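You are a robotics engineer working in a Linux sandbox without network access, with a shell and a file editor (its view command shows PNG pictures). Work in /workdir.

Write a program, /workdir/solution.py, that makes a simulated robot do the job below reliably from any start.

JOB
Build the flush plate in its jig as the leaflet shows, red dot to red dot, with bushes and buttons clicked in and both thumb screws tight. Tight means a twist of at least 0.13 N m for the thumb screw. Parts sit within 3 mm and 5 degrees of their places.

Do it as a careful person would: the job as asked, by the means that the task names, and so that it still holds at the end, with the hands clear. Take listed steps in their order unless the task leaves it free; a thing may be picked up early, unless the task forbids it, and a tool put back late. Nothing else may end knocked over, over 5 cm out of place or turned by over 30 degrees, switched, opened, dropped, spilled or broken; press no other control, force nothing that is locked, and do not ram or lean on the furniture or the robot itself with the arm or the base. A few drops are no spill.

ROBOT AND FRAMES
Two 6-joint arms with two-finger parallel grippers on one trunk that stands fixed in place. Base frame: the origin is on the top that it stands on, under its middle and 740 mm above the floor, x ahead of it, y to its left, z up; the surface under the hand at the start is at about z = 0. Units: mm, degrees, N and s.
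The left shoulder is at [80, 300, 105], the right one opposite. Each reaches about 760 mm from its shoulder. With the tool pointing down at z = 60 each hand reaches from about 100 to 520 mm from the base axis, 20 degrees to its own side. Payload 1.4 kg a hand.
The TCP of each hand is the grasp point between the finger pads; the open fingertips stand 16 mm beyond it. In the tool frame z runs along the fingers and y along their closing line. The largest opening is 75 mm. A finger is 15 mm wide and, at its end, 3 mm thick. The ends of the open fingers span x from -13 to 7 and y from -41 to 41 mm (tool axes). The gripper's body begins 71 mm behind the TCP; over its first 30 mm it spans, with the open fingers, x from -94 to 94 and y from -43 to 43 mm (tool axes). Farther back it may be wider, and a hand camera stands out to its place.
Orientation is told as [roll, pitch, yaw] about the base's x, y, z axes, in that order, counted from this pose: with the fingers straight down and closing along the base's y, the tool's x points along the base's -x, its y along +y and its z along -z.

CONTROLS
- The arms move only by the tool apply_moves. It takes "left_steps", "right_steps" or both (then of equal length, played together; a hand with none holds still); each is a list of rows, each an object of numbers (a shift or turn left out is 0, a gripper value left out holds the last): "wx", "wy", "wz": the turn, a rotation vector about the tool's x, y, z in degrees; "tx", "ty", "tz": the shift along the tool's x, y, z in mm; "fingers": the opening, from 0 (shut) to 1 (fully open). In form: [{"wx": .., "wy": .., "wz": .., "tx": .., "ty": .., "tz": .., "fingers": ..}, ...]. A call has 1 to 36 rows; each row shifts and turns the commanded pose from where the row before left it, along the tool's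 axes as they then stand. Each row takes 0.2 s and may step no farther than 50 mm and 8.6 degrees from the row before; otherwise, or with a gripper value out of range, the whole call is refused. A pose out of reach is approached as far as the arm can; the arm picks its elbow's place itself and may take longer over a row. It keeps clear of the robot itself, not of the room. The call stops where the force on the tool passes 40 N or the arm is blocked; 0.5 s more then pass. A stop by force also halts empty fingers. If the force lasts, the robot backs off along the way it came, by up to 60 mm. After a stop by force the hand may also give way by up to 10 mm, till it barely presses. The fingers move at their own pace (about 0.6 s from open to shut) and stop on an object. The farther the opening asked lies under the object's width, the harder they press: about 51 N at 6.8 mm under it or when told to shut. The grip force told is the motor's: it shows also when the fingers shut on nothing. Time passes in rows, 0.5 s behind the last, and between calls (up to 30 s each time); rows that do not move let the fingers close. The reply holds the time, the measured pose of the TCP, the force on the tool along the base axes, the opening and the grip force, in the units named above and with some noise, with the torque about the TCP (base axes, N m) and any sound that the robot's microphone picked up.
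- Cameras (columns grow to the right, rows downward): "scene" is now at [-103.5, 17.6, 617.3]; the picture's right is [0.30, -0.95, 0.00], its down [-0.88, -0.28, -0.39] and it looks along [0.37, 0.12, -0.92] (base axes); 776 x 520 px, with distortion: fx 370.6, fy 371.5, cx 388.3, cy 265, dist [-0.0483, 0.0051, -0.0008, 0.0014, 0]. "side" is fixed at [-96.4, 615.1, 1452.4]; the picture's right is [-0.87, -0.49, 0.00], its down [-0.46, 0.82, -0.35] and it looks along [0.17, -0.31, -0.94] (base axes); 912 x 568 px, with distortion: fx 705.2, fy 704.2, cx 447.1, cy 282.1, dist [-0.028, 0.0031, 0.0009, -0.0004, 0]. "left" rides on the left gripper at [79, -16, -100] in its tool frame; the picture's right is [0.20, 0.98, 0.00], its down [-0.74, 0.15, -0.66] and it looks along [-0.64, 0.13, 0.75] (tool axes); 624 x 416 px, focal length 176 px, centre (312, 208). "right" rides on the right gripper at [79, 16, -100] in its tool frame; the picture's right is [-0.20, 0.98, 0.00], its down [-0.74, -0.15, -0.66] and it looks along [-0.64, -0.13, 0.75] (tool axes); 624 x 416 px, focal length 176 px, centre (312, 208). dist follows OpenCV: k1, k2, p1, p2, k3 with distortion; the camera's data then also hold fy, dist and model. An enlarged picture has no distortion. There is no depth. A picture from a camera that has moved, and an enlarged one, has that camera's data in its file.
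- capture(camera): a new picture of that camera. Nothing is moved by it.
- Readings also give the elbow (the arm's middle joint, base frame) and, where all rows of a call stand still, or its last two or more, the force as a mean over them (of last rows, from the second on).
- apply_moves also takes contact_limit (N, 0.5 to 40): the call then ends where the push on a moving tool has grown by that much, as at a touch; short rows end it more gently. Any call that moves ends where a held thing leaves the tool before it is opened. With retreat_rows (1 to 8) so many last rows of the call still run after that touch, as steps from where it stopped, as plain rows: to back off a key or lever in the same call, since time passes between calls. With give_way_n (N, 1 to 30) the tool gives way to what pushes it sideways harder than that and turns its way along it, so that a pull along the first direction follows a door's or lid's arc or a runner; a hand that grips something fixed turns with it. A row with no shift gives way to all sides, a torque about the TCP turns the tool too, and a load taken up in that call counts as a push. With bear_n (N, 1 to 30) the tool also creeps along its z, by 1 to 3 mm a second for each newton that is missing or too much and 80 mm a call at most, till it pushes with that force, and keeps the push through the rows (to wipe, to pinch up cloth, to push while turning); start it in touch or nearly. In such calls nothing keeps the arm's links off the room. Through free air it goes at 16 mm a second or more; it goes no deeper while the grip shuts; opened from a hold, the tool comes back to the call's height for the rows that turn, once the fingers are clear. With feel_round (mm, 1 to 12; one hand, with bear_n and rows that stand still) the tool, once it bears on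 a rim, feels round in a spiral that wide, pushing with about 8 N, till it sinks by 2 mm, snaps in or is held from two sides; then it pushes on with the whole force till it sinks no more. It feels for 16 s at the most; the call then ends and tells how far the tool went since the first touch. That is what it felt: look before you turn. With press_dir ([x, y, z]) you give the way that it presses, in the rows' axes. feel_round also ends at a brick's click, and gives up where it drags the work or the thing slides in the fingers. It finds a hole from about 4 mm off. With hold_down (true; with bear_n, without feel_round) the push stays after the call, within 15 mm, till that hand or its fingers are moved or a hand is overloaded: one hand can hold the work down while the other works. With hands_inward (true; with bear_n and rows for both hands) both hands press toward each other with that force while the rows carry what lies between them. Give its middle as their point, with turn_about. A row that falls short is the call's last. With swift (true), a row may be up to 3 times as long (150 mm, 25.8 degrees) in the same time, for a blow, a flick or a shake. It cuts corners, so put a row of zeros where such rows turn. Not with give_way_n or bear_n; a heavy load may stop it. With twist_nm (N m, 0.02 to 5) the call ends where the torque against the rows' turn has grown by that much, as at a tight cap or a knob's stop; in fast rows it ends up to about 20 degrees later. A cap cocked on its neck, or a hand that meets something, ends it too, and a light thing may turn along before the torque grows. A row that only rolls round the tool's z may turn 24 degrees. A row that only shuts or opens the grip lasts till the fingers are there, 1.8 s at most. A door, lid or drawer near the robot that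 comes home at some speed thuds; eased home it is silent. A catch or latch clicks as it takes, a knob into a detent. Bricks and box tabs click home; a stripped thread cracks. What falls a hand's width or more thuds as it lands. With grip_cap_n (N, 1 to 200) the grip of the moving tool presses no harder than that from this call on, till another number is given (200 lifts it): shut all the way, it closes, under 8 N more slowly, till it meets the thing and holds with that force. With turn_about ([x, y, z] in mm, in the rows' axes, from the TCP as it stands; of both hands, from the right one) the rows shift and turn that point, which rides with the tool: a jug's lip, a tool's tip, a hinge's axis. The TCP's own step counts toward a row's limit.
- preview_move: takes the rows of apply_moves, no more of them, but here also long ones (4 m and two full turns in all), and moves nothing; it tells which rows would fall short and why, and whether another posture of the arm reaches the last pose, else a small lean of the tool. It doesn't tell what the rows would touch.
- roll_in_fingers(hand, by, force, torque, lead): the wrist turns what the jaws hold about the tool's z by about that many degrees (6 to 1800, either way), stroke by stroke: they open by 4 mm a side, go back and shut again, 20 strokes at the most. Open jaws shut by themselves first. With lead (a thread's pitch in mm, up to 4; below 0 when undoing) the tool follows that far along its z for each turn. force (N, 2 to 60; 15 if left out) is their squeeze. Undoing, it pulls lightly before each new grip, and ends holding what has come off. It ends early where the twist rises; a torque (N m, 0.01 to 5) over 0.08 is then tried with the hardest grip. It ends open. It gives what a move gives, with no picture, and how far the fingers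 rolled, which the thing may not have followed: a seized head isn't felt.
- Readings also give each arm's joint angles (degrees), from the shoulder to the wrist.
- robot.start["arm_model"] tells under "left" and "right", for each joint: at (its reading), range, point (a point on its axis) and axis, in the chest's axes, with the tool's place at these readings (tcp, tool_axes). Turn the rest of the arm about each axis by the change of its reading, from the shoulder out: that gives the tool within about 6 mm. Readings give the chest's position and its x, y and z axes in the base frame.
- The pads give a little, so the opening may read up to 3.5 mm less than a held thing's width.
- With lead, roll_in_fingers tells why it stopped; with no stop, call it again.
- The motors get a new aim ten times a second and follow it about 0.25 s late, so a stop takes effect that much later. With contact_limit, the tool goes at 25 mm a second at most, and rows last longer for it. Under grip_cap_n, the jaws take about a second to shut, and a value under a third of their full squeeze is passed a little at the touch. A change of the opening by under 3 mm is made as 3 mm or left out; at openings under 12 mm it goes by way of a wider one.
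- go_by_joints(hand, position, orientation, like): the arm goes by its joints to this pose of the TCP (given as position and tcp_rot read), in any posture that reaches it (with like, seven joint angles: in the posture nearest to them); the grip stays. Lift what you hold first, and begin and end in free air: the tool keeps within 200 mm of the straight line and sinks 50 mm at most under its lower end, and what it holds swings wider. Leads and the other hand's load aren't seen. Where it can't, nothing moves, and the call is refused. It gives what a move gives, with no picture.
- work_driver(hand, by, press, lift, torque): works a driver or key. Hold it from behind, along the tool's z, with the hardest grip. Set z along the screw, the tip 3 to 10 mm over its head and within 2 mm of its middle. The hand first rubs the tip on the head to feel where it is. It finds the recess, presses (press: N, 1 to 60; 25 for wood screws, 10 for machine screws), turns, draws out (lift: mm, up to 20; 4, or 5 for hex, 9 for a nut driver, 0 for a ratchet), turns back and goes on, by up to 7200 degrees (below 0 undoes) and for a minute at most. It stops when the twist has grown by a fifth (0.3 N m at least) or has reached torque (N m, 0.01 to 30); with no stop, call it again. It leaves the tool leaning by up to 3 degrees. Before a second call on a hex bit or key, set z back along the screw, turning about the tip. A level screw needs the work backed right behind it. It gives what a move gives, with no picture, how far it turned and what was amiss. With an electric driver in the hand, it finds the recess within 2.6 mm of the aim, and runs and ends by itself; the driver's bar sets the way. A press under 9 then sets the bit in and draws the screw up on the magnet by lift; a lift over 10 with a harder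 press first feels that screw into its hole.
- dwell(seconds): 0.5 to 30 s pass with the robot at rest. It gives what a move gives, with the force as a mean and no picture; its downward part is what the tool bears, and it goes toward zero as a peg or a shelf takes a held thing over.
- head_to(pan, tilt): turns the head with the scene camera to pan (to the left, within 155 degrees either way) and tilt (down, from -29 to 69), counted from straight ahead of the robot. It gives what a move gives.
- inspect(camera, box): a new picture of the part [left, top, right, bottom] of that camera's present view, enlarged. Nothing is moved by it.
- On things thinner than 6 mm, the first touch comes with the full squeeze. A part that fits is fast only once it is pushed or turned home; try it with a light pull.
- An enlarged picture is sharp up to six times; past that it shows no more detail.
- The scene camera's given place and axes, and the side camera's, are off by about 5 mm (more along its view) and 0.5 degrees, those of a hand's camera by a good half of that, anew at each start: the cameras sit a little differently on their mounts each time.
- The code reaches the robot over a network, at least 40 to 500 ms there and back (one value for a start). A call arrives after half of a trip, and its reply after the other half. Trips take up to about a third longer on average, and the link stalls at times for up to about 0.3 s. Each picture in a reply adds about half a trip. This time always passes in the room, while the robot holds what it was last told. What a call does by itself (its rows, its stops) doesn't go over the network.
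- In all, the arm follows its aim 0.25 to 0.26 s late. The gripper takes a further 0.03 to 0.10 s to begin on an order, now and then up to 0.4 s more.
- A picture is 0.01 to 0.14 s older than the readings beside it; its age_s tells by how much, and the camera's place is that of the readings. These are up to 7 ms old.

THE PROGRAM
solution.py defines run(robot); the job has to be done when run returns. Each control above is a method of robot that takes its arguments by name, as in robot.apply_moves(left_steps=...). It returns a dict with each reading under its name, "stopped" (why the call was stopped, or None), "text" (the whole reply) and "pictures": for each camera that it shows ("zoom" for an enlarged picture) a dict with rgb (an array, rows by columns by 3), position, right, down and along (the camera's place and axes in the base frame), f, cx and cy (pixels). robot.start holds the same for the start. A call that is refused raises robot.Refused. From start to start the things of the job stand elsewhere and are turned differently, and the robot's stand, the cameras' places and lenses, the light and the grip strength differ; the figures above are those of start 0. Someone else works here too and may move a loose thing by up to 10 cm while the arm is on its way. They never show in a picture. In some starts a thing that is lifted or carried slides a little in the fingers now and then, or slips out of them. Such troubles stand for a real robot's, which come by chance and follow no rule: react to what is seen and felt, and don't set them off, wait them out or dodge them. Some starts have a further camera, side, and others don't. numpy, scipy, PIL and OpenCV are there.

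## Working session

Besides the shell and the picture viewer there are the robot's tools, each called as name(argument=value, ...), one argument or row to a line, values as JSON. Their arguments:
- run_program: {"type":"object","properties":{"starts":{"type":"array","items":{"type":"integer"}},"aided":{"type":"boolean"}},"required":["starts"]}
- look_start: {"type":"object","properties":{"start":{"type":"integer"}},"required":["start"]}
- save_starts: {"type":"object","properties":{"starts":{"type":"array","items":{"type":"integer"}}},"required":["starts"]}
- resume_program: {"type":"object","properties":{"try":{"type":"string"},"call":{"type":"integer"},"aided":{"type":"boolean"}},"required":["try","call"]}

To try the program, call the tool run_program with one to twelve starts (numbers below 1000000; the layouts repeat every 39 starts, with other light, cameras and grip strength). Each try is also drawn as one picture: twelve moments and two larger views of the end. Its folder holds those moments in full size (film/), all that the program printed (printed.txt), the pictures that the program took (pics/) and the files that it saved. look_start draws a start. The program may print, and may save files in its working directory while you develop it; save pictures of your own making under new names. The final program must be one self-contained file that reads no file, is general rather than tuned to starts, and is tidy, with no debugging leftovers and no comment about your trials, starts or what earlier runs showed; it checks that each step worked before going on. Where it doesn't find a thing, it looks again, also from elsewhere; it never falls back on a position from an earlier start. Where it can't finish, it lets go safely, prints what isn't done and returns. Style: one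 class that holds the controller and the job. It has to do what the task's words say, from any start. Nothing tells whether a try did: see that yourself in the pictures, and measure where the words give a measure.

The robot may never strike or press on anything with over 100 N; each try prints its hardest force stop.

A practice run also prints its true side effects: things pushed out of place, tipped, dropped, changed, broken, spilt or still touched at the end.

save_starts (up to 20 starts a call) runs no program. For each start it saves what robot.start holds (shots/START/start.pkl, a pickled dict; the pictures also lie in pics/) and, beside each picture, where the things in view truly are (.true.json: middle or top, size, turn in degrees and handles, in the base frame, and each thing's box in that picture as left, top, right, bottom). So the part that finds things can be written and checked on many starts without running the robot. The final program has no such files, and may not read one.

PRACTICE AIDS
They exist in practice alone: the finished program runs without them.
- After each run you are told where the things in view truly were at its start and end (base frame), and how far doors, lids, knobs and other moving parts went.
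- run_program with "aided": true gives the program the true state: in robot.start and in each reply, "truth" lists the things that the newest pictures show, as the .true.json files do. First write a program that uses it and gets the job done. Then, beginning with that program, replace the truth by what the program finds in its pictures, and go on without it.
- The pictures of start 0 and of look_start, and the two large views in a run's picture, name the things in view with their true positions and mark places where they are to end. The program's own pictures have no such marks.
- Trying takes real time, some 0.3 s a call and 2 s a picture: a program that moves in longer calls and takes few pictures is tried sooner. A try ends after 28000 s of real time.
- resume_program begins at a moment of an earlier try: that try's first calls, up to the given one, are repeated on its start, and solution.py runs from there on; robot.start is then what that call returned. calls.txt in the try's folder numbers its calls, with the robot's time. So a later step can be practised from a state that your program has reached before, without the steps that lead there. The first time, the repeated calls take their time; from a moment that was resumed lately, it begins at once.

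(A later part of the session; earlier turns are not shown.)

View /workdir/v/a414.png

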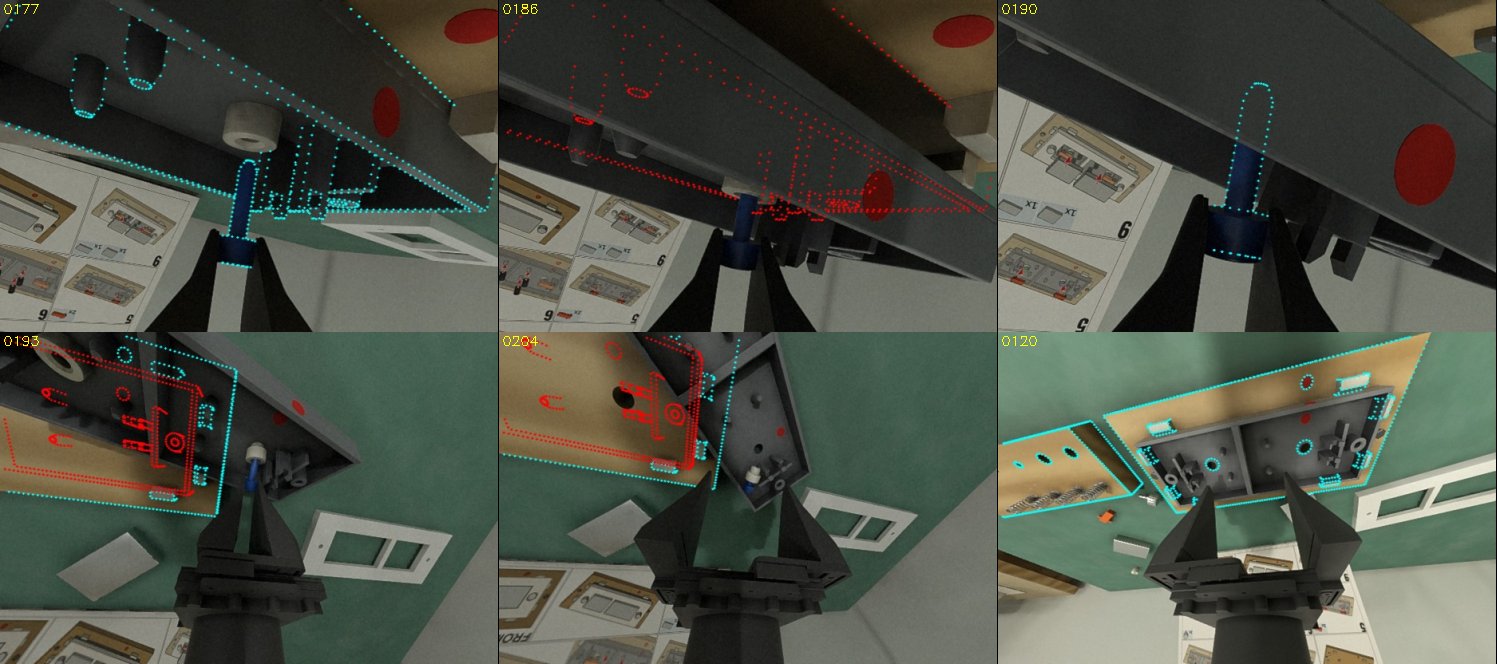

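```bash
cd /workdir && wc -l src/* && cat src/e_class*
```

```text
   151 src/a_head.py
   177 src/b_robot.py
   217 src/c_parts.py
   204 src/d_vision.py
   483 src/e_class.py
   366 src/f_move.py
   485 src/g_job.py
  2083 total
class Builder:
    """The controller and the job. Whatever goes wrong in a step raises RuntimeError, and is tried again."""

    def __init__(self, robot):
        self.robot, self.reply = robot, robot.start
        names = ["jig", "rack"] + [name for stage in LEAFLET for name, _, _ in stage]
        self.things = [SimpleNamespace(name=name, kind=KINDS[name], T=None, hand=None, base=None, built=False,
                                       block=n, width=0.0, peg=None, tried={hand: [] for hand in HANDS})
                       for n, name in enumerate(names)]
        for spring, peg in zip(self.missing("spring"), RACK_PEGS):
            spring.peg = shift(*peg, RACK_TOP)
        self.jig, self.rack, self.frame, self.plate = map(self.first, ("jig", "rack", "frame", "plate"))
        self.stages = [[SimpleNamespace(name=name, base=self.first(base), place=place, thing=None, fast=False)
                        for name, base, place in stage] for stage in LEAFLET]
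        self.surveyed, self.reviewed = False, True
        # The filter has six numbers for each thing, for each camera's mount, for each arm's root,
        # for the lasting offsets of its joints and for the slack in them.
        keys = [("mount", "scene"), *product(ARM_DOUBTS, HANDS), "guess", *(thing.block for thing in self.things)]
        self.blocks = {key: slice(6 * n, 6 * n + 6) for n, key in enumerate(keys)}
        self.P = np.diag(np.r_[HEAD_DOUBT, np.zeros(6 * len(keys) - 6)] ** 2)
        self.mount, self.root, self.offset, self.slack, self.calibrated = {"scene": np.eye(4)}, {}, {}, {}, set()
        for hand in HANDS:
            self.forget_arm(hand)
        self.lead = {hand: np.zeros(6) for hand in HANDS}
        self.casts = {camera: colour_cast(robot.start["pictures"][camera]["rgb"]) for camera in self.mount}
        self.lenses = {camera: view_of(robot.start["pictures"][camera], camera, self.casts[camera])
                       for camera in self.mount}
        self.brackets = {hand: inv(self.reading(hand)) @ self.lenses[hand].given for hand in HANDS}
        self.last_seen_at = {hand: self.joints(hand) for hand in HANDS}
        self.rest = dict(self.last_seen_at)
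        self.clicked, self.suspects, self.leniency = False, [], 0.0
        self.bodies = {hand: body_points(hand) for hand in HANDS}
        self.green = np.zeros((len(ROOM_Y), len(ROOM_X)), bool)
        self.not_green = self.green.copy()
        self.searched = np.zeros(self.green.shape, np.float32)
        self.table = self.bare = self.walls = self.room = self.ahead = self.heights = None
        self.random = np.random.default_rng(1)

    def forget_arm(self, hand):
        """Starts the estimates of an arm and its camera afresh, and doubts where they have put the bulky things."""
        self.calibrated.discard(hand)
        self.mount[hand], self.root[hand] = np.eye(4), ROOT[hand]
        self.offset[hand], self.slack[hand] = np.zeros((2, 6))
        for name, doubt in ARM_DOUBTS.items():
            block = self.blocks[name, hand]
            self.P[block] = self.P[:, block] = 0
            self.P[block, block] = np.diag(np.square(doubt))
        for thing in self.known():
            if thing.kind.bulky and not (thing.base or thing.hand):
                self.loosen(thing, NUDGE)
        # The readings are shifted so that the joints' offsets turn the tool at home, but hardly move it.
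        frames = frames_of(ROOT[hand], HOME)
        anchor, tie, root = shift(*frames[6][:3, 3]), np.eye(len(self.P)), self.blocks["root", hand]
        tie[root, root] = adjoint(inv(ROOT[hand]) @ anchor)
        tie[root, self.blocks["offset", hand]] = -tie[root, root][:, :3] @ swings_of(frames, anchor)[:3]
        self.P = tie @ self.P @ tie.T

    # Where the robot and the things are

    def reading(self, hand):
        roll, pitch, yaw = self.reply[hand + "_tcp_rot"]
        return shift(*self.reply[hand + "_position"]) @ about(Z, yaw) @ about(Y, pitch) @ about(X, roll) @ DOWN

    def error(self, hand):
        return self.offset[hand] + self.slack[hand]

    def joints(self, hand):
        return joints_for(ROOT[hand], self.reading(hand)) + self.error(hand)

    def frames(self, hand, joints):
        return frames_of(self.root[hand], joints)

    def posture(self, hand, T):
        return joints_for(self.root[hand], T)

    def tool(self, hand):
        return self.frames(hand, self.joints(hand))[6]

    def opening(self, hand):
        return self.reply[hand + "_grip_width"]

    def where(self, thing):
        return self.tool(thing.hand) @ thing.T if thing.hand else thing.T

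    def middle(self, thing):
        return carry(self.where(thing), [thing.kind.model.middle])[0]

    def first(self, name):
        return next(thing for thing in self.things if thing.name == name)

    def known(self):
        return [thing for thing in self.things if thing.T is not None]

    def missing(self, name):
        return [thing for thing in self.things if thing.name == name and thing.T is None]

    def held(self, hand):
        return next((thing for thing in self.things if thing.hand == hand), None)

    def eye(self, view):
        if view.camera == "scene":
            return view.given @ self.mount["scene"]
        return self.tool(view.camera) @ self.brackets[view.camera] @ self.mount[view.camera]

    def assume(self, thing, T, doubt, hand=None, base=None):
        """Starts a thing's estimate afresh, in the frame of the hand that holds it or the base that bears it."""
        thing.T, thing.hand, thing.base = base.T @ T if base else T, hand, base
        block, back = self.blocks[thing.block], np.kron(np.eye(2), T[:3, :3].T)
        tie = np.zeros((6, len(self.P)))
        if base:
            tie[:, self.blocks[base.block]] = adjoint(inv(T))
        self.P[block] = tie @ self.P
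        self.P[:, block] = self.P @ tie.T
        self.P[block, block] += back @ np.diag(np.square(doubt)) @ back.T

    def loosen(self, thing, doubt):
        """Allows for a thing having shifted, together with what it bears; a held one turns about the finger tips."""
        spread, pivot = np.zeros((len(self.P), 6)), shift(z=FINGER_TIP - 3) if thing.hand else shift(*thing.T[:3, 3])
        for other in self.known():
            if other is thing or other.base is thing:
                spread[self.blocks[other.block]] = adjoint(inv(other.T) @ pivot) * doubt
        self.P = self.P + spread @ spread.T

    # Looking and listening

    def hear(self, reply):
        """A part snaps as it clicks home, and pops as it comes out again."""
        sounds = reply.get("heard", "")
        self.clicked = (self.clicked or "snap" in sounds) and "pop" not in sounds
        return reply

    def look(self, camera, centre=None, radius=0.0):
        """Takes a picture: the whole view, or a ball about the centre enlarged."""
        if centre is None:
            picture = self.hear(self.robot.capture(camera=camera))["pictures"][camera]
        else:
            lens = self.lenses[camera]
            lens.eye = self.eye(lens)
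            pixels = np.clip(project(lens, capsule(centre, centre, radius)), 0, lens.size)
            share = np.clip((np.ptp(pixels, axis=0) / lens.size).max(), 1 / 6, 1)
            corner = np.clip((pixels.min(0) + pixels.max(0) - share * lens.size) / 2, 0, (1 - share) * lens.size)
            part = np.r_[corner, corner + share * lens.size].round().tolist()
            picture = self.hear(self.robot.inspect(camera=camera, box=part))["pictures"]["zoom"]
        view = view_of(picture, camera, self.casts[camera])
        if centre is None:
            self.lenses[camera] = view
        for hand in HANDS:
            self.forget_slack(hand)
        view.eye = self.eye(view)
        return view

    def forget_slack(self, hand):
        """The farther an arm has moved since its last picture, the less is known of its slack."""
        joints, block = self.joints(hand), self.blocks["slack", hand]
        kept = 0.97 * np.exp(-np.abs(joints - self.last_seen_at[hand]).max() / 25)
        self.last_seen_at[hand] = joints
        self.slack[hand] = kept * self.slack[hand]
        self.P[block] *= kept
        self.P[:, block] *= kept
        self.P[block, block] += (1 - kept ** 2) * np.diag(np.square(SLACK))

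    def robot_solids(self, camera):
        solids = [capsule(MAST[0], 0.8 * MAST[1], 36), lathe([(56, 0), (56, 35)], sides=12)]
        for hand in HANDS:
            arm, fingers = arm_solids(hand, self.joints(hand) - self.offset[hand]), fingers_of(self.opening(hand))
            if hand != camera:
                fingers = [np.vstack([capsule(p, p, 10) for p in np.vstack(fingers[n::2])]) for n in (0, 1)]
            solids += [carry(self.tool(hand), solid) for solid in fingers]
            solids += arm[:3] if hand == camera else arm
        return solids

    def blockers(self, view, thing, T):
        """The hulls that may hide a part of the thing, if it is at T."""
        centre, reach = carry(T, [thing.kind.model.middle])[0], thing.kind.model.radius

        def in_line(corners):
            middle = corners.mean(0)
            return from_segment(middle, view.eye[:3, 3], centre) < reach + norm(corners - middle, axis=1).max()

        hulls = [planes_of(solid) - (0, 0, 0, 0.8) for solid in self.robot_solids(view.camera) if in_line(solid)]
        for other in self.known():
            if other is not thing:
                place, model = self.where(other), other.kind.model
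                hulls += [hull @ inv(place) + (0, 0, 0, 0.4) for solid, hull in zip(model.solids, model.hulls)
                          if in_line(carry(place, solid))]
        return hulls

    def covered(self, view, above, skip=None):
        """The pixels that show the robot, or a known thing that stands higher than above."""
        solids = self.robot_solids(view.camera)
        for thing in self.known():
            if thing is not skip:
                solids += [s for s in (carry(self.where(thing), s) for s in thing.kind.model.solids)
                           if s[:, Z].max() > above]
        mask = np.zeros(view.size[::-1], np.uint8)
        for solid in solids:
            paint(mask, view, solid, 2)
        return mask > 0

    def match(self, view, thing, reach=5.0):
        """Fits a thing to a picture within what the filter allows, and changes nothing."""
        view.eye, T = self.eye(view), self.where(thing)
        H = np.zeros((6, len(self.P)))
        H[:, self.blocks[thing.block]] = np.eye(6)
        H[:, self.blocks["mount", view.camera]] = -adjoint(inv(T) @ view.eye)
        for hand in HANDS:
            sign = (hand == thing.hand) - (hand == view.camera)
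            swings = sign * swings_of(self.frames(hand, self.joints(hand)), T)
            H[:, self.blocks["offset", hand]] = H[:, self.blocks["slack", hand]] = swings
            H[:, self.blocks["root", hand]] = sign * adjoint(inv(T) @ self.root[hand])
        ray = (inv(T) @ view.eye)[:3, 3]
        noise = np.diag(np.square(PICTURE_NOISE) * (norm(ray) / 150) ** np.repeat((2, 0), 3))
        noise[:3, :3] += np.outer(ray, ray) * DEPTH_DOUBT ** 2 * (not thing.kind.bulky)
        fit = fit_edges(view, thing.kind.model, T, H @ self.P @ H.T + noise, self.blockers(view, thing, T), reach)
        fit.gain = self.P @ H.T @ inv(fit.basis)
        return fit

    def learn(self, fit):
        change = fit.gain @ fit.x
        self.P = self.P - fit.gain @ (np.eye(6) - fit.covariance) @ fit.gain.T
        for thing in self.known():
            thing.T = thing.T @ from_twist(change[self.blocks[thing.block]])
        for camera in self.mount:
            self.mount[camera] = self.mount[camera] @ from_twist(change[self.blocks["mount", camera]])
        for hand in HANDS:
            self.root[hand] = self.root[hand] @ from_twist(change[self.blocks["root", hand]])
            self.offset[hand] = self.offset[hand] + change[self.blocks["offset", hand]]
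            self.slack[hand] = self.slack[hand] + change[self.blocks["slack", hand]]

    def observe(self, view, thing, reach=5.0):
        """Updates the filter if the picture shows the thing about where it should be; returns the support, or 0."""
        fit = self.match(view, thing, reach)
        if thing.hand:
            fit = self.follow_slip(view, thing, fit)
        if fit.support < thing.kind.support - 0.12 * (thing.built or bool(thing.hand)) or fit.x @ fit.x > 60:
            return 0.0
        self.learn(fit)
        return fit.support

    def follow_slip(self, view, thing, steady):
        """The steady fit of a held thing, or one that has it slid. A slide along the line of sight needs more proof."""
        before, eye = self.P, view.eye[:3, 3]
        self.loosen(thing, SLIP)
        slid = self.match(view, thing, 8)
        aside = from_segment(carry(slid.T, [thing.kind.model.middle])[0], eye, 2 * self.middle(thing) - eye)
        if slid.support > steady.support + (0.08 if aside > 1.7 else 0.22) or steady.x @ steady.x > 40:
            return slid
        self.P = before
        return steady

    def take_bearings(self, hand, reach=5.0, first=None):
        """Takes a wide view, and fits the bulky things that stay in place to it."""
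        view = self.look(hand)
        marks = [thing for thing in self.known() if thing is first or thing.kind.bulky and self.stays(thing)]
        view.support = max((self.observe(view, thing, reach) for thing in sorted(marks, key=lambda t: t is not first)
                            if norm(self.middle(thing) - view.eye[:3, 3]) < 600), default=0.0)
        return view

    def stays(self, thing):
        return thing.built or thing is self.jig or thing is self.rack

    def calibrate(self, hand):
        """Finds the camera's place from the fingers, and the joints' offsets from three views that fit well."""
        for attempt in range(8):
            marks = sorted((thing for thing in self.known() if thing.kind.bulky and not (thing.base or thing.hand)),
                           key=lambda thing: norm(self.middle(thing) - BASE[hand]) - 150 * self.stays(thing))
            if not marks:
                raise RuntimeError("nothing bulky has been found")
            mark, sighted = marks[attempt % min(len(marks), 3)], False
            for roll in np.array([0, 65, -65]) + self.random.uniform(-25, 25) * (attempt > 0):
                self.travel(hand, self.viewpoint(hand, self.middle(mark), roll), FULL_OPENING)
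                sighted = sighted or self.sight_fingers(hand)
                view = self.take_bearings(hand, 20, mark)
                if view.support < 0.76 - 0.03 * attempt:
                    break
                self.search(view, SMALL)
            else:
                self.calibrated.add(hand)
                return
            self.forget_arm(hand)
        raise RuntimeError(f"the {hand} camera does not find its bearings")

    def sight_fingers(self, hand):
        model = model_of(fingers_of(self.opening(hand))[:6], step=1.5)
        model.edges = model.edges[(np.abs(model.edges[:, 5]) > 0.05) | (model.edges[:, Z] > 10)]
        view, T = self.look(hand, self.tool(hand)[:3, 3], 42), self.tool(hand)
        H = np.zeros((6, len(self.P)))
        H[:, self.blocks["mount", hand]] = -adjoint(inv(T) @ view.eye)
        fit = fit_edges(view, model, T, H @ self.P @ H.T + np.diag(np.square(PICTURE_NOISE)), (), 5)
        fit.gain = self.P @ H.T @ inv(fit.basis)
        if fit.support > 0.55:
            self.learn(fit)
        return fit.support > 0.55

    # Finding things

    def chart(self, view):
        """Maps the table, the distance from the walls, and the room left by these and by the leaflet."""
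        pixels = project(view, level_grid(ROOM_X, ROOM_Y, 0))
        in_view = sample(~self.covered(view, np.inf), pixels) > 0.99
        green = sample(coloured(view, "table"), pixels) > 0.5
        self.green |= in_view & green
        self.not_green |= in_view & ~green
        patches = cv2.morphologyEx(np.uint8(self.green), cv2.MORPH_OPEN, disc(20))
        _, labels, stats, _ = cv2.connectedComponentsWithStats(patches)
        corners = cv2.boxPoints(cv2.minAreaRect(cv2.findNonZero(patches * (stats[labels, 4] > 600))))
        self.table, free = np.zeros((2, *patches.shape), np.uint8)
        fill(self.table, corners, 1)
        for a, b in zip(corners, np.roll(corners, 1, 0)):
            outward = (a + b) / 2 - corners.mean(0)
            if outward[X] < -0.3 * norm(outward):
                fill(free, np.vstack([corners, corners + 2 * outward]), 1)
        free |= self.table
        tall = self.outline_tall(np.uint8(self.not_green & (patches == 0)))
        self.walls, self.room = (CELL * cv2.distanceTransform(mask, cv2.DIST_L2, 5)
                                 for mask in (free, free & ~(tall & cv2.erode(self.table, disc(70)))))
        self.bare = cv2.erode(self.table & ~tall, disc(10)) & cv2.erode(self.table, disc(30))
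        across = min(corners[1] - corners[0], corners[2] - corners[1], key=norm)
        self.ahead = np.r_[across, 0] / norm(across) * np.sign(across[X])

    def outline_tall(self, solid):
        """The wide patches of a map that no thing accounts for. A part seen in one is a picture in the leaflet."""
        def erase(thing):
            fill(solid, (carry(self.where(thing), thing.kind.model.corners)[:, :2] - CORNER) / CELL, 0, 4)

        for thing in self.known():
            if thing.kind.bulky:
                erase(thing)
        tall = cv2.morphologyEx(solid, cv2.MORPH_OPEN, disc(190))
        for thing in self.known():
            if read_map(tall, self.middle(thing), CELL) and not thing.hand:
                thing.T = None
            else:
                erase(thing)
        for within in [cv2.morphologyEx(solid, cv2.MORPH_OPEN, disc(100))] * 4 + [solid] * 2:
            tall = cv2.dilate(tall, disc(20)) & within
        return tall

    def hints(self, view, names):
        """Places on the table where something of these kinds' colour and size shows, likeliest first."""
        size, colour = min(KINDS[name].model.radius for name in names), KINDS[names[0]].colour
        cell = 2 if size < 30 else CELL
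        grid = level_grid(np.arange(ROOM_X[0], ROOM_X[-1], cell), np.arange(ROOM_Y[0], ROOM_Y[-1], cell), 8)
        explained = np.uint8(self.covered(view, np.inf))
        for thing in self.known():
            solids = thing.kind.model.solids if thing.kind.colour == colour else []
            if colour == "grey" and thing is self.jig:
                solids = [lathe([(7, JIG_TOP)], x) for x in (-148.5, 148.5)] + thing.kind.model.solids[1:]
            for solid in solids:
                paint(explained, view, carry(self.where(thing), solid), 3)
        seen = sample(coloured(view, colour) & (explained == 0), project(view, grid))
        if size < 30:
            moat = read_map(cv2.erode(self.bare, disc(40)) ^ cv2.erode(self.bare, disc(50)), grid, CELL)
            _, labels, stats, _ = cv2.connectedComponentsWithStats(np.uint8((seen > 0.5) & (moat == 0)))
            large = np.uint8((stats[labels, 2:4].max(-1) * cell > 75) & (labels > 0))
            seen[cv2.dilate(large, np.ones((5, 5))) > 0] = 0
        blob = cv2.GaussianBlur(seen, (0, 0), 0.3 * size / cell)
        tops = blob == cv2.dilate(blob, np.ones((int(1.5 * size / cell) | 1,) * 2))
        tops &= (blob > (0.2 if size < 30 else 0.4)) & self.in_range(view, grid)
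        tops &= read_map(self.bare, grid, CELL) > 0
        return list(grid[tops][np.argsort(-blob[tops])])

    @staticmethod
    def in_range(view, points):
        """Which points a camera sees steeply enough."""
        return norm(points[..., :2] - view.eye[:2, 3], axis=-1) < 1.8 * view.eye[Z, 3]

    def stances(self, view, hint, kind):
        """The ways in which a part seen at the hint could stand on the surfaces there.

        Each is a point, the poses about it, and the height above which other things would hide the part.
        """
        if kind.bulky:
            return [(hint, rests_of(kind.rests, kind, 6), 3)]
        holes = [carry(thing.T, [ring[:3]])[0] for thing in self.known() for ring in thing.kind.model.rings
                 if thing.kind.bulky and not thing.hand]
        ray, found = view.eye[:3, 3] - hint, []
        for level in (0, JIG_TOP, JIG_TOP + FLOOR, RACK_TOP, JIG_TOP + 16 + PLATE_TOP):
            point = hint + ray * (level + 8 - hint[Z]) / ray[Z]
            near, around = (read_map(self.heights[1], capsule(point, point, reach)) - float(level) for reach in (9, 22))
            if (np.abs(near) < 2).any():
                gap = near.min() < -8 or any(norm(point - (0, 0, 8) - hole) < 14 for hole in holes)
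                rests = kind.rests + [np.eye(4)] if kind.hangs and gap else kind.rests
                found.append((point, shift(z=level) @ rests_of(rests, kind), level + 3))
            if kind.leans and (np.abs(around) < 2).any() and (around > 8).any():
                found.append((point, shift(z=level) @ rests_of(kind.leans, kind), np.inf))
        return found or [(hint, rests_of(kind.rests, kind), 3)]

    def recognise(self, view, hint, names):
        """The name and pose of whatever fits the picture best at the hint, if anything fits."""
        best, found, likeness = 0.0, (None, None), 0.0
        self.map_heights(*[thing for thing in self.things if not thing.kind.bulky])
        options = [(name, *stance) for name in names for stance in self.stances(view, hint, KINDS[name])]
        for name, point, rests, above in options:
            kind = KINDS[name]
            evidence = np.where(self.covered(view, above), 0, 2 * coloured(view, kind.colour) - 1)
            for score, T in match_outline(view, evidence, kind, rests, point):
                likeness = max(likeness, score)
                guess = SimpleNamespace(kind=kind, block="guess")
                self.assume(guess, T, first_doubt(kind, T))
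                fit = self.match(view, guess, 2 + kind.model.radius / 25)
                merit = (fit.support + score) / 2 * min(1, 1.8 * fit.seen) - 0.35 * self.lacks_dot(view, kind, fit.T)
                if merit > kind.merit - self.leniency and merit - kind.merit / 2 > best:
                    best = merit - kind.merit / 2
                    found = name, T @ from_twist((fit.gain @ fit.x)[self.blocks["guess"]])
        if not best and view.camera == "scene":
            self.suspects.append((likeness, names, hint))
        return found

    @staticmethod
    def lacks_dot(view, kind, T):
        """From 0, if the kind has no red dot or it shows where it should, to 1."""
        if kind.dot is None:
            return 0.0
        tones = sample(view.tone, project(view, carry(T, lathe([(2, kind.dot[Z])], *kind.dot[:2], 8)))[None])[0]
        return np.clip((0.85 - (tones[:, 1] / (tones[:, 0] + 12)).max()) / 0.3, 0, 1)

    def search(self, view, groups=BIG + SMALL):
        """Looks closely at whatever in a wide view could be a missing thing."""
        for names in groups:
            size, tried = max(KINDS[name].model.radius for name in names), []
            gap = 12 + size / 6
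            while any(map(self.missing, names)) and len(tried) < 8:
                view.eye = self.eye(view)
                hints = [hint for hint in self.hints(view, names) if all(norm(hint - old) > gap for old in tried)]
                if not hints:
                    break
                tried.append(hints[0])
                close = self.look(view.camera, hints[0], 1.5 * size + 10) if size < 100 else view
                name, T = self.recognise(close, hints[0], names)
                twins = [thing for thing in self.known() if thing.name == name
                         and norm(self.middle(thing) - carry(T, [thing.kind.model.middle])[0]) < 16]
                for thing in (twins or self.missing(name))[:1]:
                    if thing.built or thing.hand:
                        continue
                    self.assume(thing, T, first_doubt(thing.kind, T))
                    if size >= 100:
                        close = self.look(view.camera, self.middle(thing), thing.kind.model.radius + 10)
                    if not self.observe(close, thing):
                        thing.T = None
                    elif thing.kind.bulky:
                        self.make_room(thing)
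        grid = level_grid(ROOM_X, ROOM_Y, 0)
        plain = np.pad(~self.covered(view, 0)[15:-15, 15:-15], 15)
        self.searched += sample(plain, project(view, grid)) * self.in_range(view, grid)

    def make_room(self, found):
        """Forgets the parts that were seen where a bulky thing turns out to stand; the rack bears the springs."""
        self.map_heights(*[thing for thing in self.things if thing is not found])
        for thing in self.known():
            middle = self.middle(thing)
            if not (thing.kind.bulky or thing.built or thing.hand) and self.headroom(middle[None], 3) < 0:
                thing.T = None
        for spring in self.missing("spring") if found is self.rack else ():
            if spring.peg is not None:
                self.assume(spring, spring.peg, resting(spring.kind, 1, 0.1), base=found)

    def scan(self, groups):
        """Searches with the head's camera."""
        for pan in (0, 50, -50):
            self.reply = self.robot.head_to(pan=pan, tilt=58)
            view = self.look("scene")
            self.chart(view)
            for mark in (self.jig, self.rack):
                if mark.T is not None:
                    self.observe(view, mark)
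            self.search(view, groups)

    def explore(self, anywhere):
        """Searches with a hand's camera where the head saw something unclear, or has seen least."""
        self.map_heights()
        grid = level_grid(ROOM_X, ROOM_Y, 0)
        bare = (read_map(self.heights[10], grid) == 0) & (self.table > 0) & (self.room > 40) & (reach_to(grid) < 700)
        point = grid.reshape(-1, 3)[cv2.GaussianBlur(bare * np.exp(-2 * self.searched), (0, 0), 40 / CELL).argmax()]
        suspects = [entry for entry in self.suspects if any(map(self.missing, entry[1]))]
        if suspects and not anywhere:
            point = max(suspects, key=lambda entry: entry[0])[2]
        self.suspects = [entry for entry in suspects if norm(entry[2] - point) > 60]
        self.searched[norm(grid - point, axis=-1) < 60] += 1
        hand = nearer_hand(point)
        self.make_ready(hand)
        self.travel(hand, self.viewpoint(hand, point, 0, 45, -45, 90, -90), FULL_OPENING)
        self.search(self.take_bearings(hand))
```

```bash
cd /workdir && cat src/g_job*  | head -420
```

```text
    # Handling

    def make_ready(self, hand):
        self.park(OTHER[hand])
        if hand not in self.calibrated:
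            self.calibrate(hand)

    def hover(self, hand, T, least, opening=None):
        """Travels to a posture high enough over a tool pose; returns how high that is."""
        self.travel(hand, self.stair(hand, T, 0, self.safe_height(hand, T, least))[-1], opening)
        return self.height_over(hand, T)

    def lower(self, hand, T, high, low, opening=None, limit=12):
        """Goes straight down over a tool pose; returns whether something stopped it."""
        return self.follow(hand, self.stair(hand, T, high, low), opening, 0.3, contact_limit=limit)

    def sight(self, hand, thing, reach=4.0):
        """Looks closely at a thing; returns whether it is about where it was thought to be."""
        radius = thing.kind.model.radius
        return self.observe(self.look(hand, self.middle(thing), 1.2 * radius + 12), thing, reach)

    def confirm(self, hand, thing):
        """Makes sure of the poses of a thing and its neighbours; what has been moved is looked for around the hand."""
        view, middle = self.take_bearings(hand), self.middle(thing)
        near = [other for other in self.known() if other is not thing and other is not self.jig
                and not (other.built or other.base)
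                and norm(carry(other.T, other.kind.model.edges[:, :3]) - middle, axis=1).min() < 45]
        gone = [other for other in near + [thing]
                if (other is thing or self.match(view, other).seen > 0.6) and not self.sight(hand, other, 8)]
        for other in self.known():
            if any(one is other or one is other.base for one in gone):
                other.T = other.base = None
        if gone:
            self.search(view)
        return not any(other is thing for other in gone) and thing.T is not None

    def take(self, plan):
        """Picks a thing up; returns False if it turns out to lie otherwise than planned."""
        thing, hand, planned = plan.thing, plan.hand, plan.thing.T @ plan.grasp
        thing.tried[hand].append(planned)
        self.make_ready(hand)
        high = self.hover(hand, planned, HOVER, FULL_OPENING)
        if not self.confirm(hand, thing) or np.abs(to_twist(inv(planned) @ thing.T @ plan.grasp)).max() > 15:
            thing.tried[hand].pop()
            return False
        T, openings = thing.T @ plan.grasp, np.minimum(plan.width + np.array([24, 18, 14, 11, 9, 7, 5]), FULL_OPENING)
        self.map_heights(thing)
        if self.rate(hand, T[None], openings[-1], plan.rise, 1.5) == np.inf:
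            return False
        self.map_heights()
        opening = next((opening for opening in openings if self.headroom(carry(T, finger_points(opening)), 3) > 0
                        and self.clearance(hand, self.posture(hand, T), self.joints(OTHER[hand]), opening) > 5),
                       openings[-1])
        low = min(high, 5 - self.headroom(carry(T, finger_points(0)), 3))
        self.grip(hand, opening)
        if not self.reaches(hand, self.stair(hand, T, high, 0)):
            return False
        self.move(hand, self.stair(hand, T, high, low), pace=0.6)
        if not self.sight(hand, thing):
            thing.T = None
            self.withdraw(hand)
            return False
        T = thing.T @ plan.grasp
        self.settle(hand, shift(z=low) @ T, 2.5)
        self.lower(hand, T, low, 0)
        self.settle(hand, T, 2.2)
        self.grip(hand, 0, grip_cap_n=thing.kind.squeeze)
        if not -4.5 < self.opening(hand) - plan.width < 2:
            thing.T = None
            raise RuntimeError(f"the fingers have not got hold of the {thing.name}")
        thing.width, askew = self.opening(hand), to_twist(inv(self.tool(hand)) @ T) * (1, 0, 1, 0, 1, 0)
        self.assume(thing, from_twist(askew) @ inv(plan.grasp), IN_HAND, hand)
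        T = self.tool(hand)
        self.move(hand, self.stair(hand, T, 0, self.safe_height(hand, T, plan.rise + 10)), pace=0.4)
        self.loosen(thing, SLIDE)
        self.loosen(self.rack, NUDGE)
        if not self.sight(hand, thing):
            raise RuntimeError(f"the {thing.name} does not sit in the fingers as it should")
        thing.tried, thing.peg = {hand: [] for hand in HANDS}, None
        return True

    def shove(self, plan):
        """Pushes a thing along the table with the finger tips, and looks where it has got to."""
        thing, hand, before = plan.thing, plan.hand, self.middle(plan.thing)
        thing.tried[hand].append(plan.start)
        self.make_ready(hand)
        high = self.hover(hand, plan.start, HOVER, FULL_OPENING)
        if not self.confirm(hand, thing) or norm(self.middle(thing) - before) > 6:
            thing.tried[hand].pop()
            return
        start, push = shift(*(self.middle(thing) - before) * (1, 1, 0)) @ plan.start, (plan.end - plan.start)[:3, 3]
        path = [self.stair(hand, shift(*share * push) @ start, 0, 0)[0] for share in np.linspace(0, 1, 12)[1:]]
        self.grip(hand, plan.opening, grip_cap_n=15)
        if not self.reaches(hand, self.stair(hand, start, high, 0) + path[:6]):
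            return
        self.approach(hand, start, min(high, 30), 3)
        self.lower(hand, start, min(high, 30), 0)
        self.settle(hand, start, 3)
        self.follow(hand, path, pace=0.2, contact_limit=30)
        self.move(hand, self.stair(hand, shift(*-5 * push / norm(push)) @ self.tool(hand), 1, 1)[:1], pace=0.2)
        self.withdraw(hand, 70)
        self.grip(hand, FULL_OPENING)
        self.loosen(self.rack, 2 * np.array(NUDGE))
        thing.T = None
        self.search(self.take_bearings(hand))
        if thing.T is None or norm(self.middle(thing) - before) > 8:
            thing.tried = {hand: [] for hand in HANDS}

    def choose_pose(self, hand, goal, entry, early):
        """The spin of the held thing that suits the goal best, how far above it to let go, and the cost."""
        thing = self.held(hand)
        earlies = np.repeat([0, early / 2, early, early + 2.5], len(thing.kind.spins))
        spins = np.tile(thing.kind.spins, (4, 1, 1))
        poses = shift(z=earlies) @ goal @ spins @ inv(thing.T)
        cost = self.rate(hand, poses, self.opening(hand) + 6, entry + 4 - early, 1) + earlies / (early + 1)
        cost += self.effort(hand, poses)
        return spins[cost.argmin()], earlies[cost.argmin()], cost.min()

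    def put_down(self, hand, wished=None):
        """Lays the held thing on the table: at the wished place if that can be done, at worst as it is held."""
        thing, places = self.held(hand), [wished] * (wished is not None)
        self.map_heights()
        as_held = about(Z, np.arange(0, 360, 30)) @ set_down(thing.kind.model, self.where(thing))
        for rests in (rests_of(thing.kind.rests, thing.kind, 30), as_held):
            places += self.resting_places(thing, {hand}, rests)
        for fall, (drop, place) in product((3, 12, 36), places):
            spin, early, cost = self.choose_pose(hand, drop, fall + 1, fall)
            if cost < np.inf:
                break
        else:
            raise RuntimeError(f"there is no place to lay the {thing.name} down")
        T = shift(z=early) @ drop @ spin @ inv(thing.T)
        high = self.hover(hand, T, 25)
        self.take_bearings(hand)
        self.move(hand, self.stair(hand, T, high, 10), pace=0.5)
        self.follow(hand, self.stair(hand, T, 10, -0.5), pace=0.2)
        self.release(hand)
        self.assume(thing, place @ spin, resting(thing.kind, 6, 12))
        self.withdraw(hand)

    def aim(self, hand, base, place):
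        """Looks at the held thing and its place together; returns the tool's pose that puts it there."""
        thing = self.held(hand)
        here, there = self.middle(thing), (base.T @ place)[:3, 3]
        view = self.look(hand, (here + there) / 2, 1.2 * thing.kind.model.radius + max(30, norm(here - there) / 2 + 8))
        if not (self.observe(view, base, 3) and self.observe(view, thing, 3)):
            raise RuntimeError(f"the {thing.name} or its place is not seen")
        return base.T @ place @ inv(thing.T)

    def insert(self, hand, base, place):
        """Puts the held thing into its place on the base, trying round about it if it catches."""
        thing = self.held(hand)
        entry = thing.kind.entry
        self.map_heights()
        spin, early, cost = self.choose_pose(hand, base.T @ place, entry, thing.kind.early)
        if cost == np.inf:
            raise RuntimeError(f"the {thing.name} cannot be put in as it is held")
        place = place @ spin
        high = self.hover(hand, base.T @ place @ inv(thing.T), entry + 22)
        self.loosen(thing, SLIDE)
        self.take_bearings(hand)
        T = self.aim(hand, base, place)
        clear = 3 - self.headroom(carry(T, self.hand_points(hand, self.opening(hand))), 3)
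        self.approach(hand, T, np.clip(clear, entry + 6, high), 2.5)
        for offset in PECKS:
            T = self.aim(hand, base, place)
            sight = (T @ self.brackets[hand])[:2, Z]
            T = shift(*np.array([sight, sight[::-1] * (-1, 1)]).T @ offset / norm(sight)) @ T
            self.approach(hand, T, entry + 2, 1.5)
            if self.sink(hand, T, early):
                return
            self.approach(hand, T, entry + 5, 4)
            self.loosen(thing, SLIDE)
        raise RuntimeError(f"the {thing.name} does not go into its place")

    def height_over(self, hand, T):
        return self.tool(hand)[Z, 3] - T[Z, 3]

    def approach(self, hand, T, height, within, opening=None):
        """Goes straight up or down to a height over a tool pose."""
        self.move(hand, self.stair(hand, T, self.height_over(hand, T), height), opening, 0.5)
        self.settle(hand, shift(z=height) @ T, within)

    def sink(self, hand, T, early):
        """Lowers the held thing, circling lightly where it catches; returns whether it got down."""
        caught, enough = 0, max(early + 2, 3.6)
        while (high := self.height_over(hand, T)) > (enough if caught else early + 1.2) and caught < 2:
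            low = max(high - 7, early - 2)
            if caught:
                circle = about(Z, np.arange(0, 720, 45))[:, :2, 0] * np.r_[2, 4:7:12j, 4, 2, 0][:, None]
                self.follow(hand, [self.stair(hand, shift(*xy) @ T, low, low)[0] for xy in circle], pace=0.12)
            else:
                self.follow(hand, self.stair(hand, T, high, low), pace=0.2)
            caught = caught + 1 if self.height_over(hand, T) > (high + low) / 2 else 0
        return self.height_over(hand, T) < enough

    def bear(self, hand, force):
        """Pushes straight down on what the tool touches; returns why it cannot, if so."""
        aim = [pressing(hand, self.joints(hand), force)]
        return self.follow(hand, aim, pace=20) if force == 0 or self.reaches(hand, aim) else "out of reach"

    def press(self, hand, most):
        """Pushes down ever harder until something clicks, and eases off."""
        for force in range(8, most + 1, 6):
            if self.clicked or self.bear(hand, force):
                break
        self.bear(hand, force / 3)
        self.bear(hand, 0)

    def click(self, step):
        """Presses a part home with the finger tips of the handier arm."""
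        thing, (top, opening) = step.thing, CLICKS[step.name]
        tips = np.array([step.place @ shift(z=top) @ about(Z, heading) @ DOWN @ about(Y, tilt)
                         @ shift(np.interp(tilt, (-5, 5), (-6.3, 5.1)), 0, -FINGER_TIP)
                         for heading, tilt in product(range(0, 360, 15), range(-40, 41, 5))])
        self.map_heights(thing)
        poses = step.base.T @ tips
        costs = np.array([self.rate(hand, shift(z=2) @ poses, opening, 10, 1)
                          + self.effort(hand, poses) + self.strain(hand, poses) for hand in HANDS])
        if costs.min() == np.inf:
            raise RuntimeError(f"no finger reaches the {thing.name}")
        hand, tip = HANDS[costs.min(1).argmin()], tips[costs.min(0).argmin()]
        self.make_ready(hand)
        self.hover(hand, step.base.T @ tip, 40, FULL_OPENING)
        self.check(hand, step)
        self.clicked = False
        for most in (26, 32):
            if not self.clicked:
                self.approach(hand, step.base.T @ tip, 6, 1.5, opening)
                self.follow(hand, self.stair(hand, step.base.T @ tip, 6, -2), pace=0.2)
                self.press(hand, most)
        self.withdraw(hand)
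        self.grip(hand, FULL_OPENING)
        self.check(hand, step)
        if not self.clicked:
            print(f"The {thing.name} sits in its place and has been pressed hard, but no click was heard.")
        step.fast = True

    def stroke_for(self, hand, tips):
        """The longest clockwise sweep of postures about a vertical axis, with the finger tips at its origin."""
        poses = tips @ about(Z, np.arange(360, 0, -5)) @ DOWN @ shift(z=-FINGER_TIP)
        joints = self.posture(hand, poses)
        order = np.argsort(-np.nan_to_num(joints[:, 5]))
        free = (self.spare(hand, joints) > 3) & (self.clearance(hand, joints, self.rest[OTHER[hand]]) > 8)
        runs = np.split(order, np.flatnonzero(~free[order]))
        return max((joints[run[free[run]]] for run in runs), key=len)

    def tighten(self, step):
        """Runs a screw down stroke by stroke, the last ones with the hardest grip, until the twist stops the hand."""
        screw, tips = step.thing, shift(*step.place[:2, 3], PLATE_TOP + 4)
        hand = max(HANDS, key=lambda hand: len(self.stroke_for(hand, self.plate.T @ tips))
                   - norm(self.middle(screw) - BASE[hand]) / 50)
        self.make_ready(hand)
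        tight = stopped = False
        for count in range(60):
            stroke = self.stroke_for(hand, self.plate.T @ tips)
            if len(stroke) < 6:
                raise RuntimeError("no hand can turn the screw")
            T = self.frames(hand, stroke[0])[6]
            if count == 0:
                self.hover(hand, T, 45, FULL_OPENING)
                self.take_bearings(hand)
                self.approach(hand, T, 18, 2, 32)
            else:
                self.move(hand, stroke[np.abs(stroke[:, 5] - self.joints(hand)[5]).argmin()::-1])
            self.observe(self.look(hand, self.middle(screw), 60), self.plate)
            self.loosen(screw, (0, 0, 1, 0, 0, 0))
            if not self.sight(hand, screw):
                self.withdraw(hand)
                self.check(hand, step)
            left = (inv(self.plate.T) @ screw.T)[Z, 3] - PLATE_TOP
            if tight and left < 2:
                step.fast = True
                return self.withdraw(hand)
            self.approach(hand, T, 0, 1.2)
            self.grip(hand, 0, grip_cap_n=15 if left > 3 and count < 8 else 200)
            if abs(self.opening(hand) - 21) > 2:
                raise RuntimeError("the fingers have not got hold of the screw")
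            roll, stopped_before = self.joints(hand)[5], stopped
            stopped = self.follow(hand, stroke, twist_nm=TWIST)
            tight = stopped_before and stopped and roll - self.joints(hand)[5] < 12
            self.grip(hand, 32)
        raise RuntimeError("the screw does not get tight")

    def release(self, hand, gap=4):
        thing = self.held(hand)
        T = self.where(thing)
        self.bear(hand, 0)
        self.grip(hand, self.opening(hand) + 2 + 2 * gap)
        self.assume(thing, T, (1, 1, 1, 2, 2, 2))

    # The job

    def lost(self):
        return [thing for thing in self.things if thing.T is None]

    def survey(self):
        """Finds the table and the things on it, with the arms first as they stand and then out of the way."""
        self.scan(BIG)
        self.rest = {hand: self.folded(hand, PARKING[0]) for hand in HANDS}
        for turn in range(9):
            if self.lost() or turn == 0:
                self.look_further(turn)
        self.find("jig")
        self.surveyed = True

    def look_further(self, turn):
        """Searches with the head while the arms point one way or another, and with the hands' cameras."""
        self.leniency = 0.06 * (turn > 4)
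        if turn % 9 < len(PARKING):
            for hand in HANDS:
                self.travel(hand, self.folded(hand, PARKING[turn % 9]))
            for groups in (BIG, SMALL):
                if any(map(self.missing, sum(groups, ()))):
                    self.scan(groups)
        else:
            self.explore(turn % 2)
        self.leniency = 0.0

    def fetch(self, name, goal):
        """Gets a thing of that name into a hand with a grasp that suits the goal, by way of the table if need be."""
        misses = 0
        for _ in range(12):
            plans = []
            for leeway in (0, 1):
                plans += [self.plan(thing, goal, leeway) for thing in self.find(name)]
                plan = min(plans, key=lambda plan: plan.cost)
                if plan.cost < DEAD_END + DETOUR:
                    break
            stuck = plan.cost == np.inf or sum(map(len, plan.thing.tried.values())) % 3 == 2
            if stuck and (push := self.plan_shove(plan.thing)).cost < np.inf:
                self.shove(push)
            elif plan.cost == np.inf:
                plan.thing.T = None
                raise RuntimeError(f"no grasp takes the {name} to its place")
            elif not self.take(plan):
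                misses += 1
                if misses % 4 == 0:
                    self.forget_arm(plan.hand)
            elif plan.stop is None:
                return plan.hand
            else:
                self.put_down(plan.hand, plan.stop)
        raise RuntimeError(f"the {name} cannot be got hold of")

    def find(self, name):
        """The loose things of that name; they are searched for if none is known."""
        for turn in range(20):
            found = [thing for thing in self.known() if thing.name == name and not thing.built]
            if found:
                return found
            self.look_further(turn)
        raise RuntimeError(f"no {name} is found")

    def sits(self, hand, step):
        """Whether a close look shows a step's part in its place; None if it does not show the part at all."""
        thing, thread = step.thing, 7 * (step.name == "screw")

        def suppose(above):
            doubt = max(above, 1.5)
            doubts = (doubt, doubt, doubt + thread / 2, *[2 * doubt] * 3)
            self.assume(thing, shift(z=above) @ step.place, doubts, base=step.base)
            return doubt + 2.5 + thread / 2

        suppose(0)
        view = self.look(hand, self.middle(thing), 1.2 * thing.kind.model.radius + 12)
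        above = max((0, 5), key=lambda above: self.match(view, thing, suppose(above)).support - 0.02 * above)
        if not self.observe(view, thing, suppose(above)):
            return None
        off = inv(step.base.T @ step.place) @ thing.T
        beside = off[:3, 3] - (0, 0, np.clip(off[Z, 3], -thread, 0))
        ray = (inv(thing.T) @ view.eye)[:3, 3]
        unseen = ray * np.clip(beside @ ray / (ray @ ray), -DEPTH_DOUBT, DEPTH_DOUBT)
        return norm(beside - unseen) < 2.7 and off[Z, Z] > np.cos(np.radians(7))

    def check(self, hand, step):
        """Takes a part as built if it sits in its place, as seen from where the hand is or from elsewhere."""
        thing, seen = step.thing, None
        for roll in (None, 60, -60):
            if roll is not None:
                self.travel(hand, self.viewpoint(hand, (step.base.T @ step.place)[:3, 3], roll), FULL_OPENING)
            self.take_bearings(hand)
            thing.built = True
            sits = self.sits(hand, step)
            if sits:
                return
            seen = seen if sits is None else thing.T
        step.thing, step.fast, thing.built, thing.T = None, False, False, None
        if seen is not None:
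            self.assume(thing, seen, (2, 2, 2, 4, 4, 4))
        raise RuntimeError(f"the {thing.name} does not sit in its place")

    def fit(self, step):
        """Fetches a part and puts it in its place."""
        hand = self.fetch(step.name, step.base.T @ step.place)
        thing, self.clicked = self.held(hand), False
        self.insert(hand, step.base, step.place)
        if step.name == "bush":
            self.press(hand, 26)
        self.release(hand)
        step.thing, step.fast, self.reviewed = thing, step.name not in (*CLICKS, "screw"), False
        if step.base is not self.jig:
            self.loosen(step.base, PLAY)
        self.withdraw(hand)
        self.check(hand, step)
        step.fast |= step.name in CLICKS and self.clicked

    def review(self):
        """Looks again at the loose inner parts before they are covered."""
        hand = nearer_hand(self.middle(self.frame))
        self.make_ready(hand)
        self.travel(hand, self.viewpoint(hand, self.middle(self.frame), 0), FULL_OPENING)
        for step in self.stages[3] + self.stages[4]:
            self.check(hand, step)
        self.reviewed = True

    def recover(self):
        """Frees the hands after a setback, and looks round them for what has been lost."""
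        for hand in HANDS:
            thing = self.held(hand)
```

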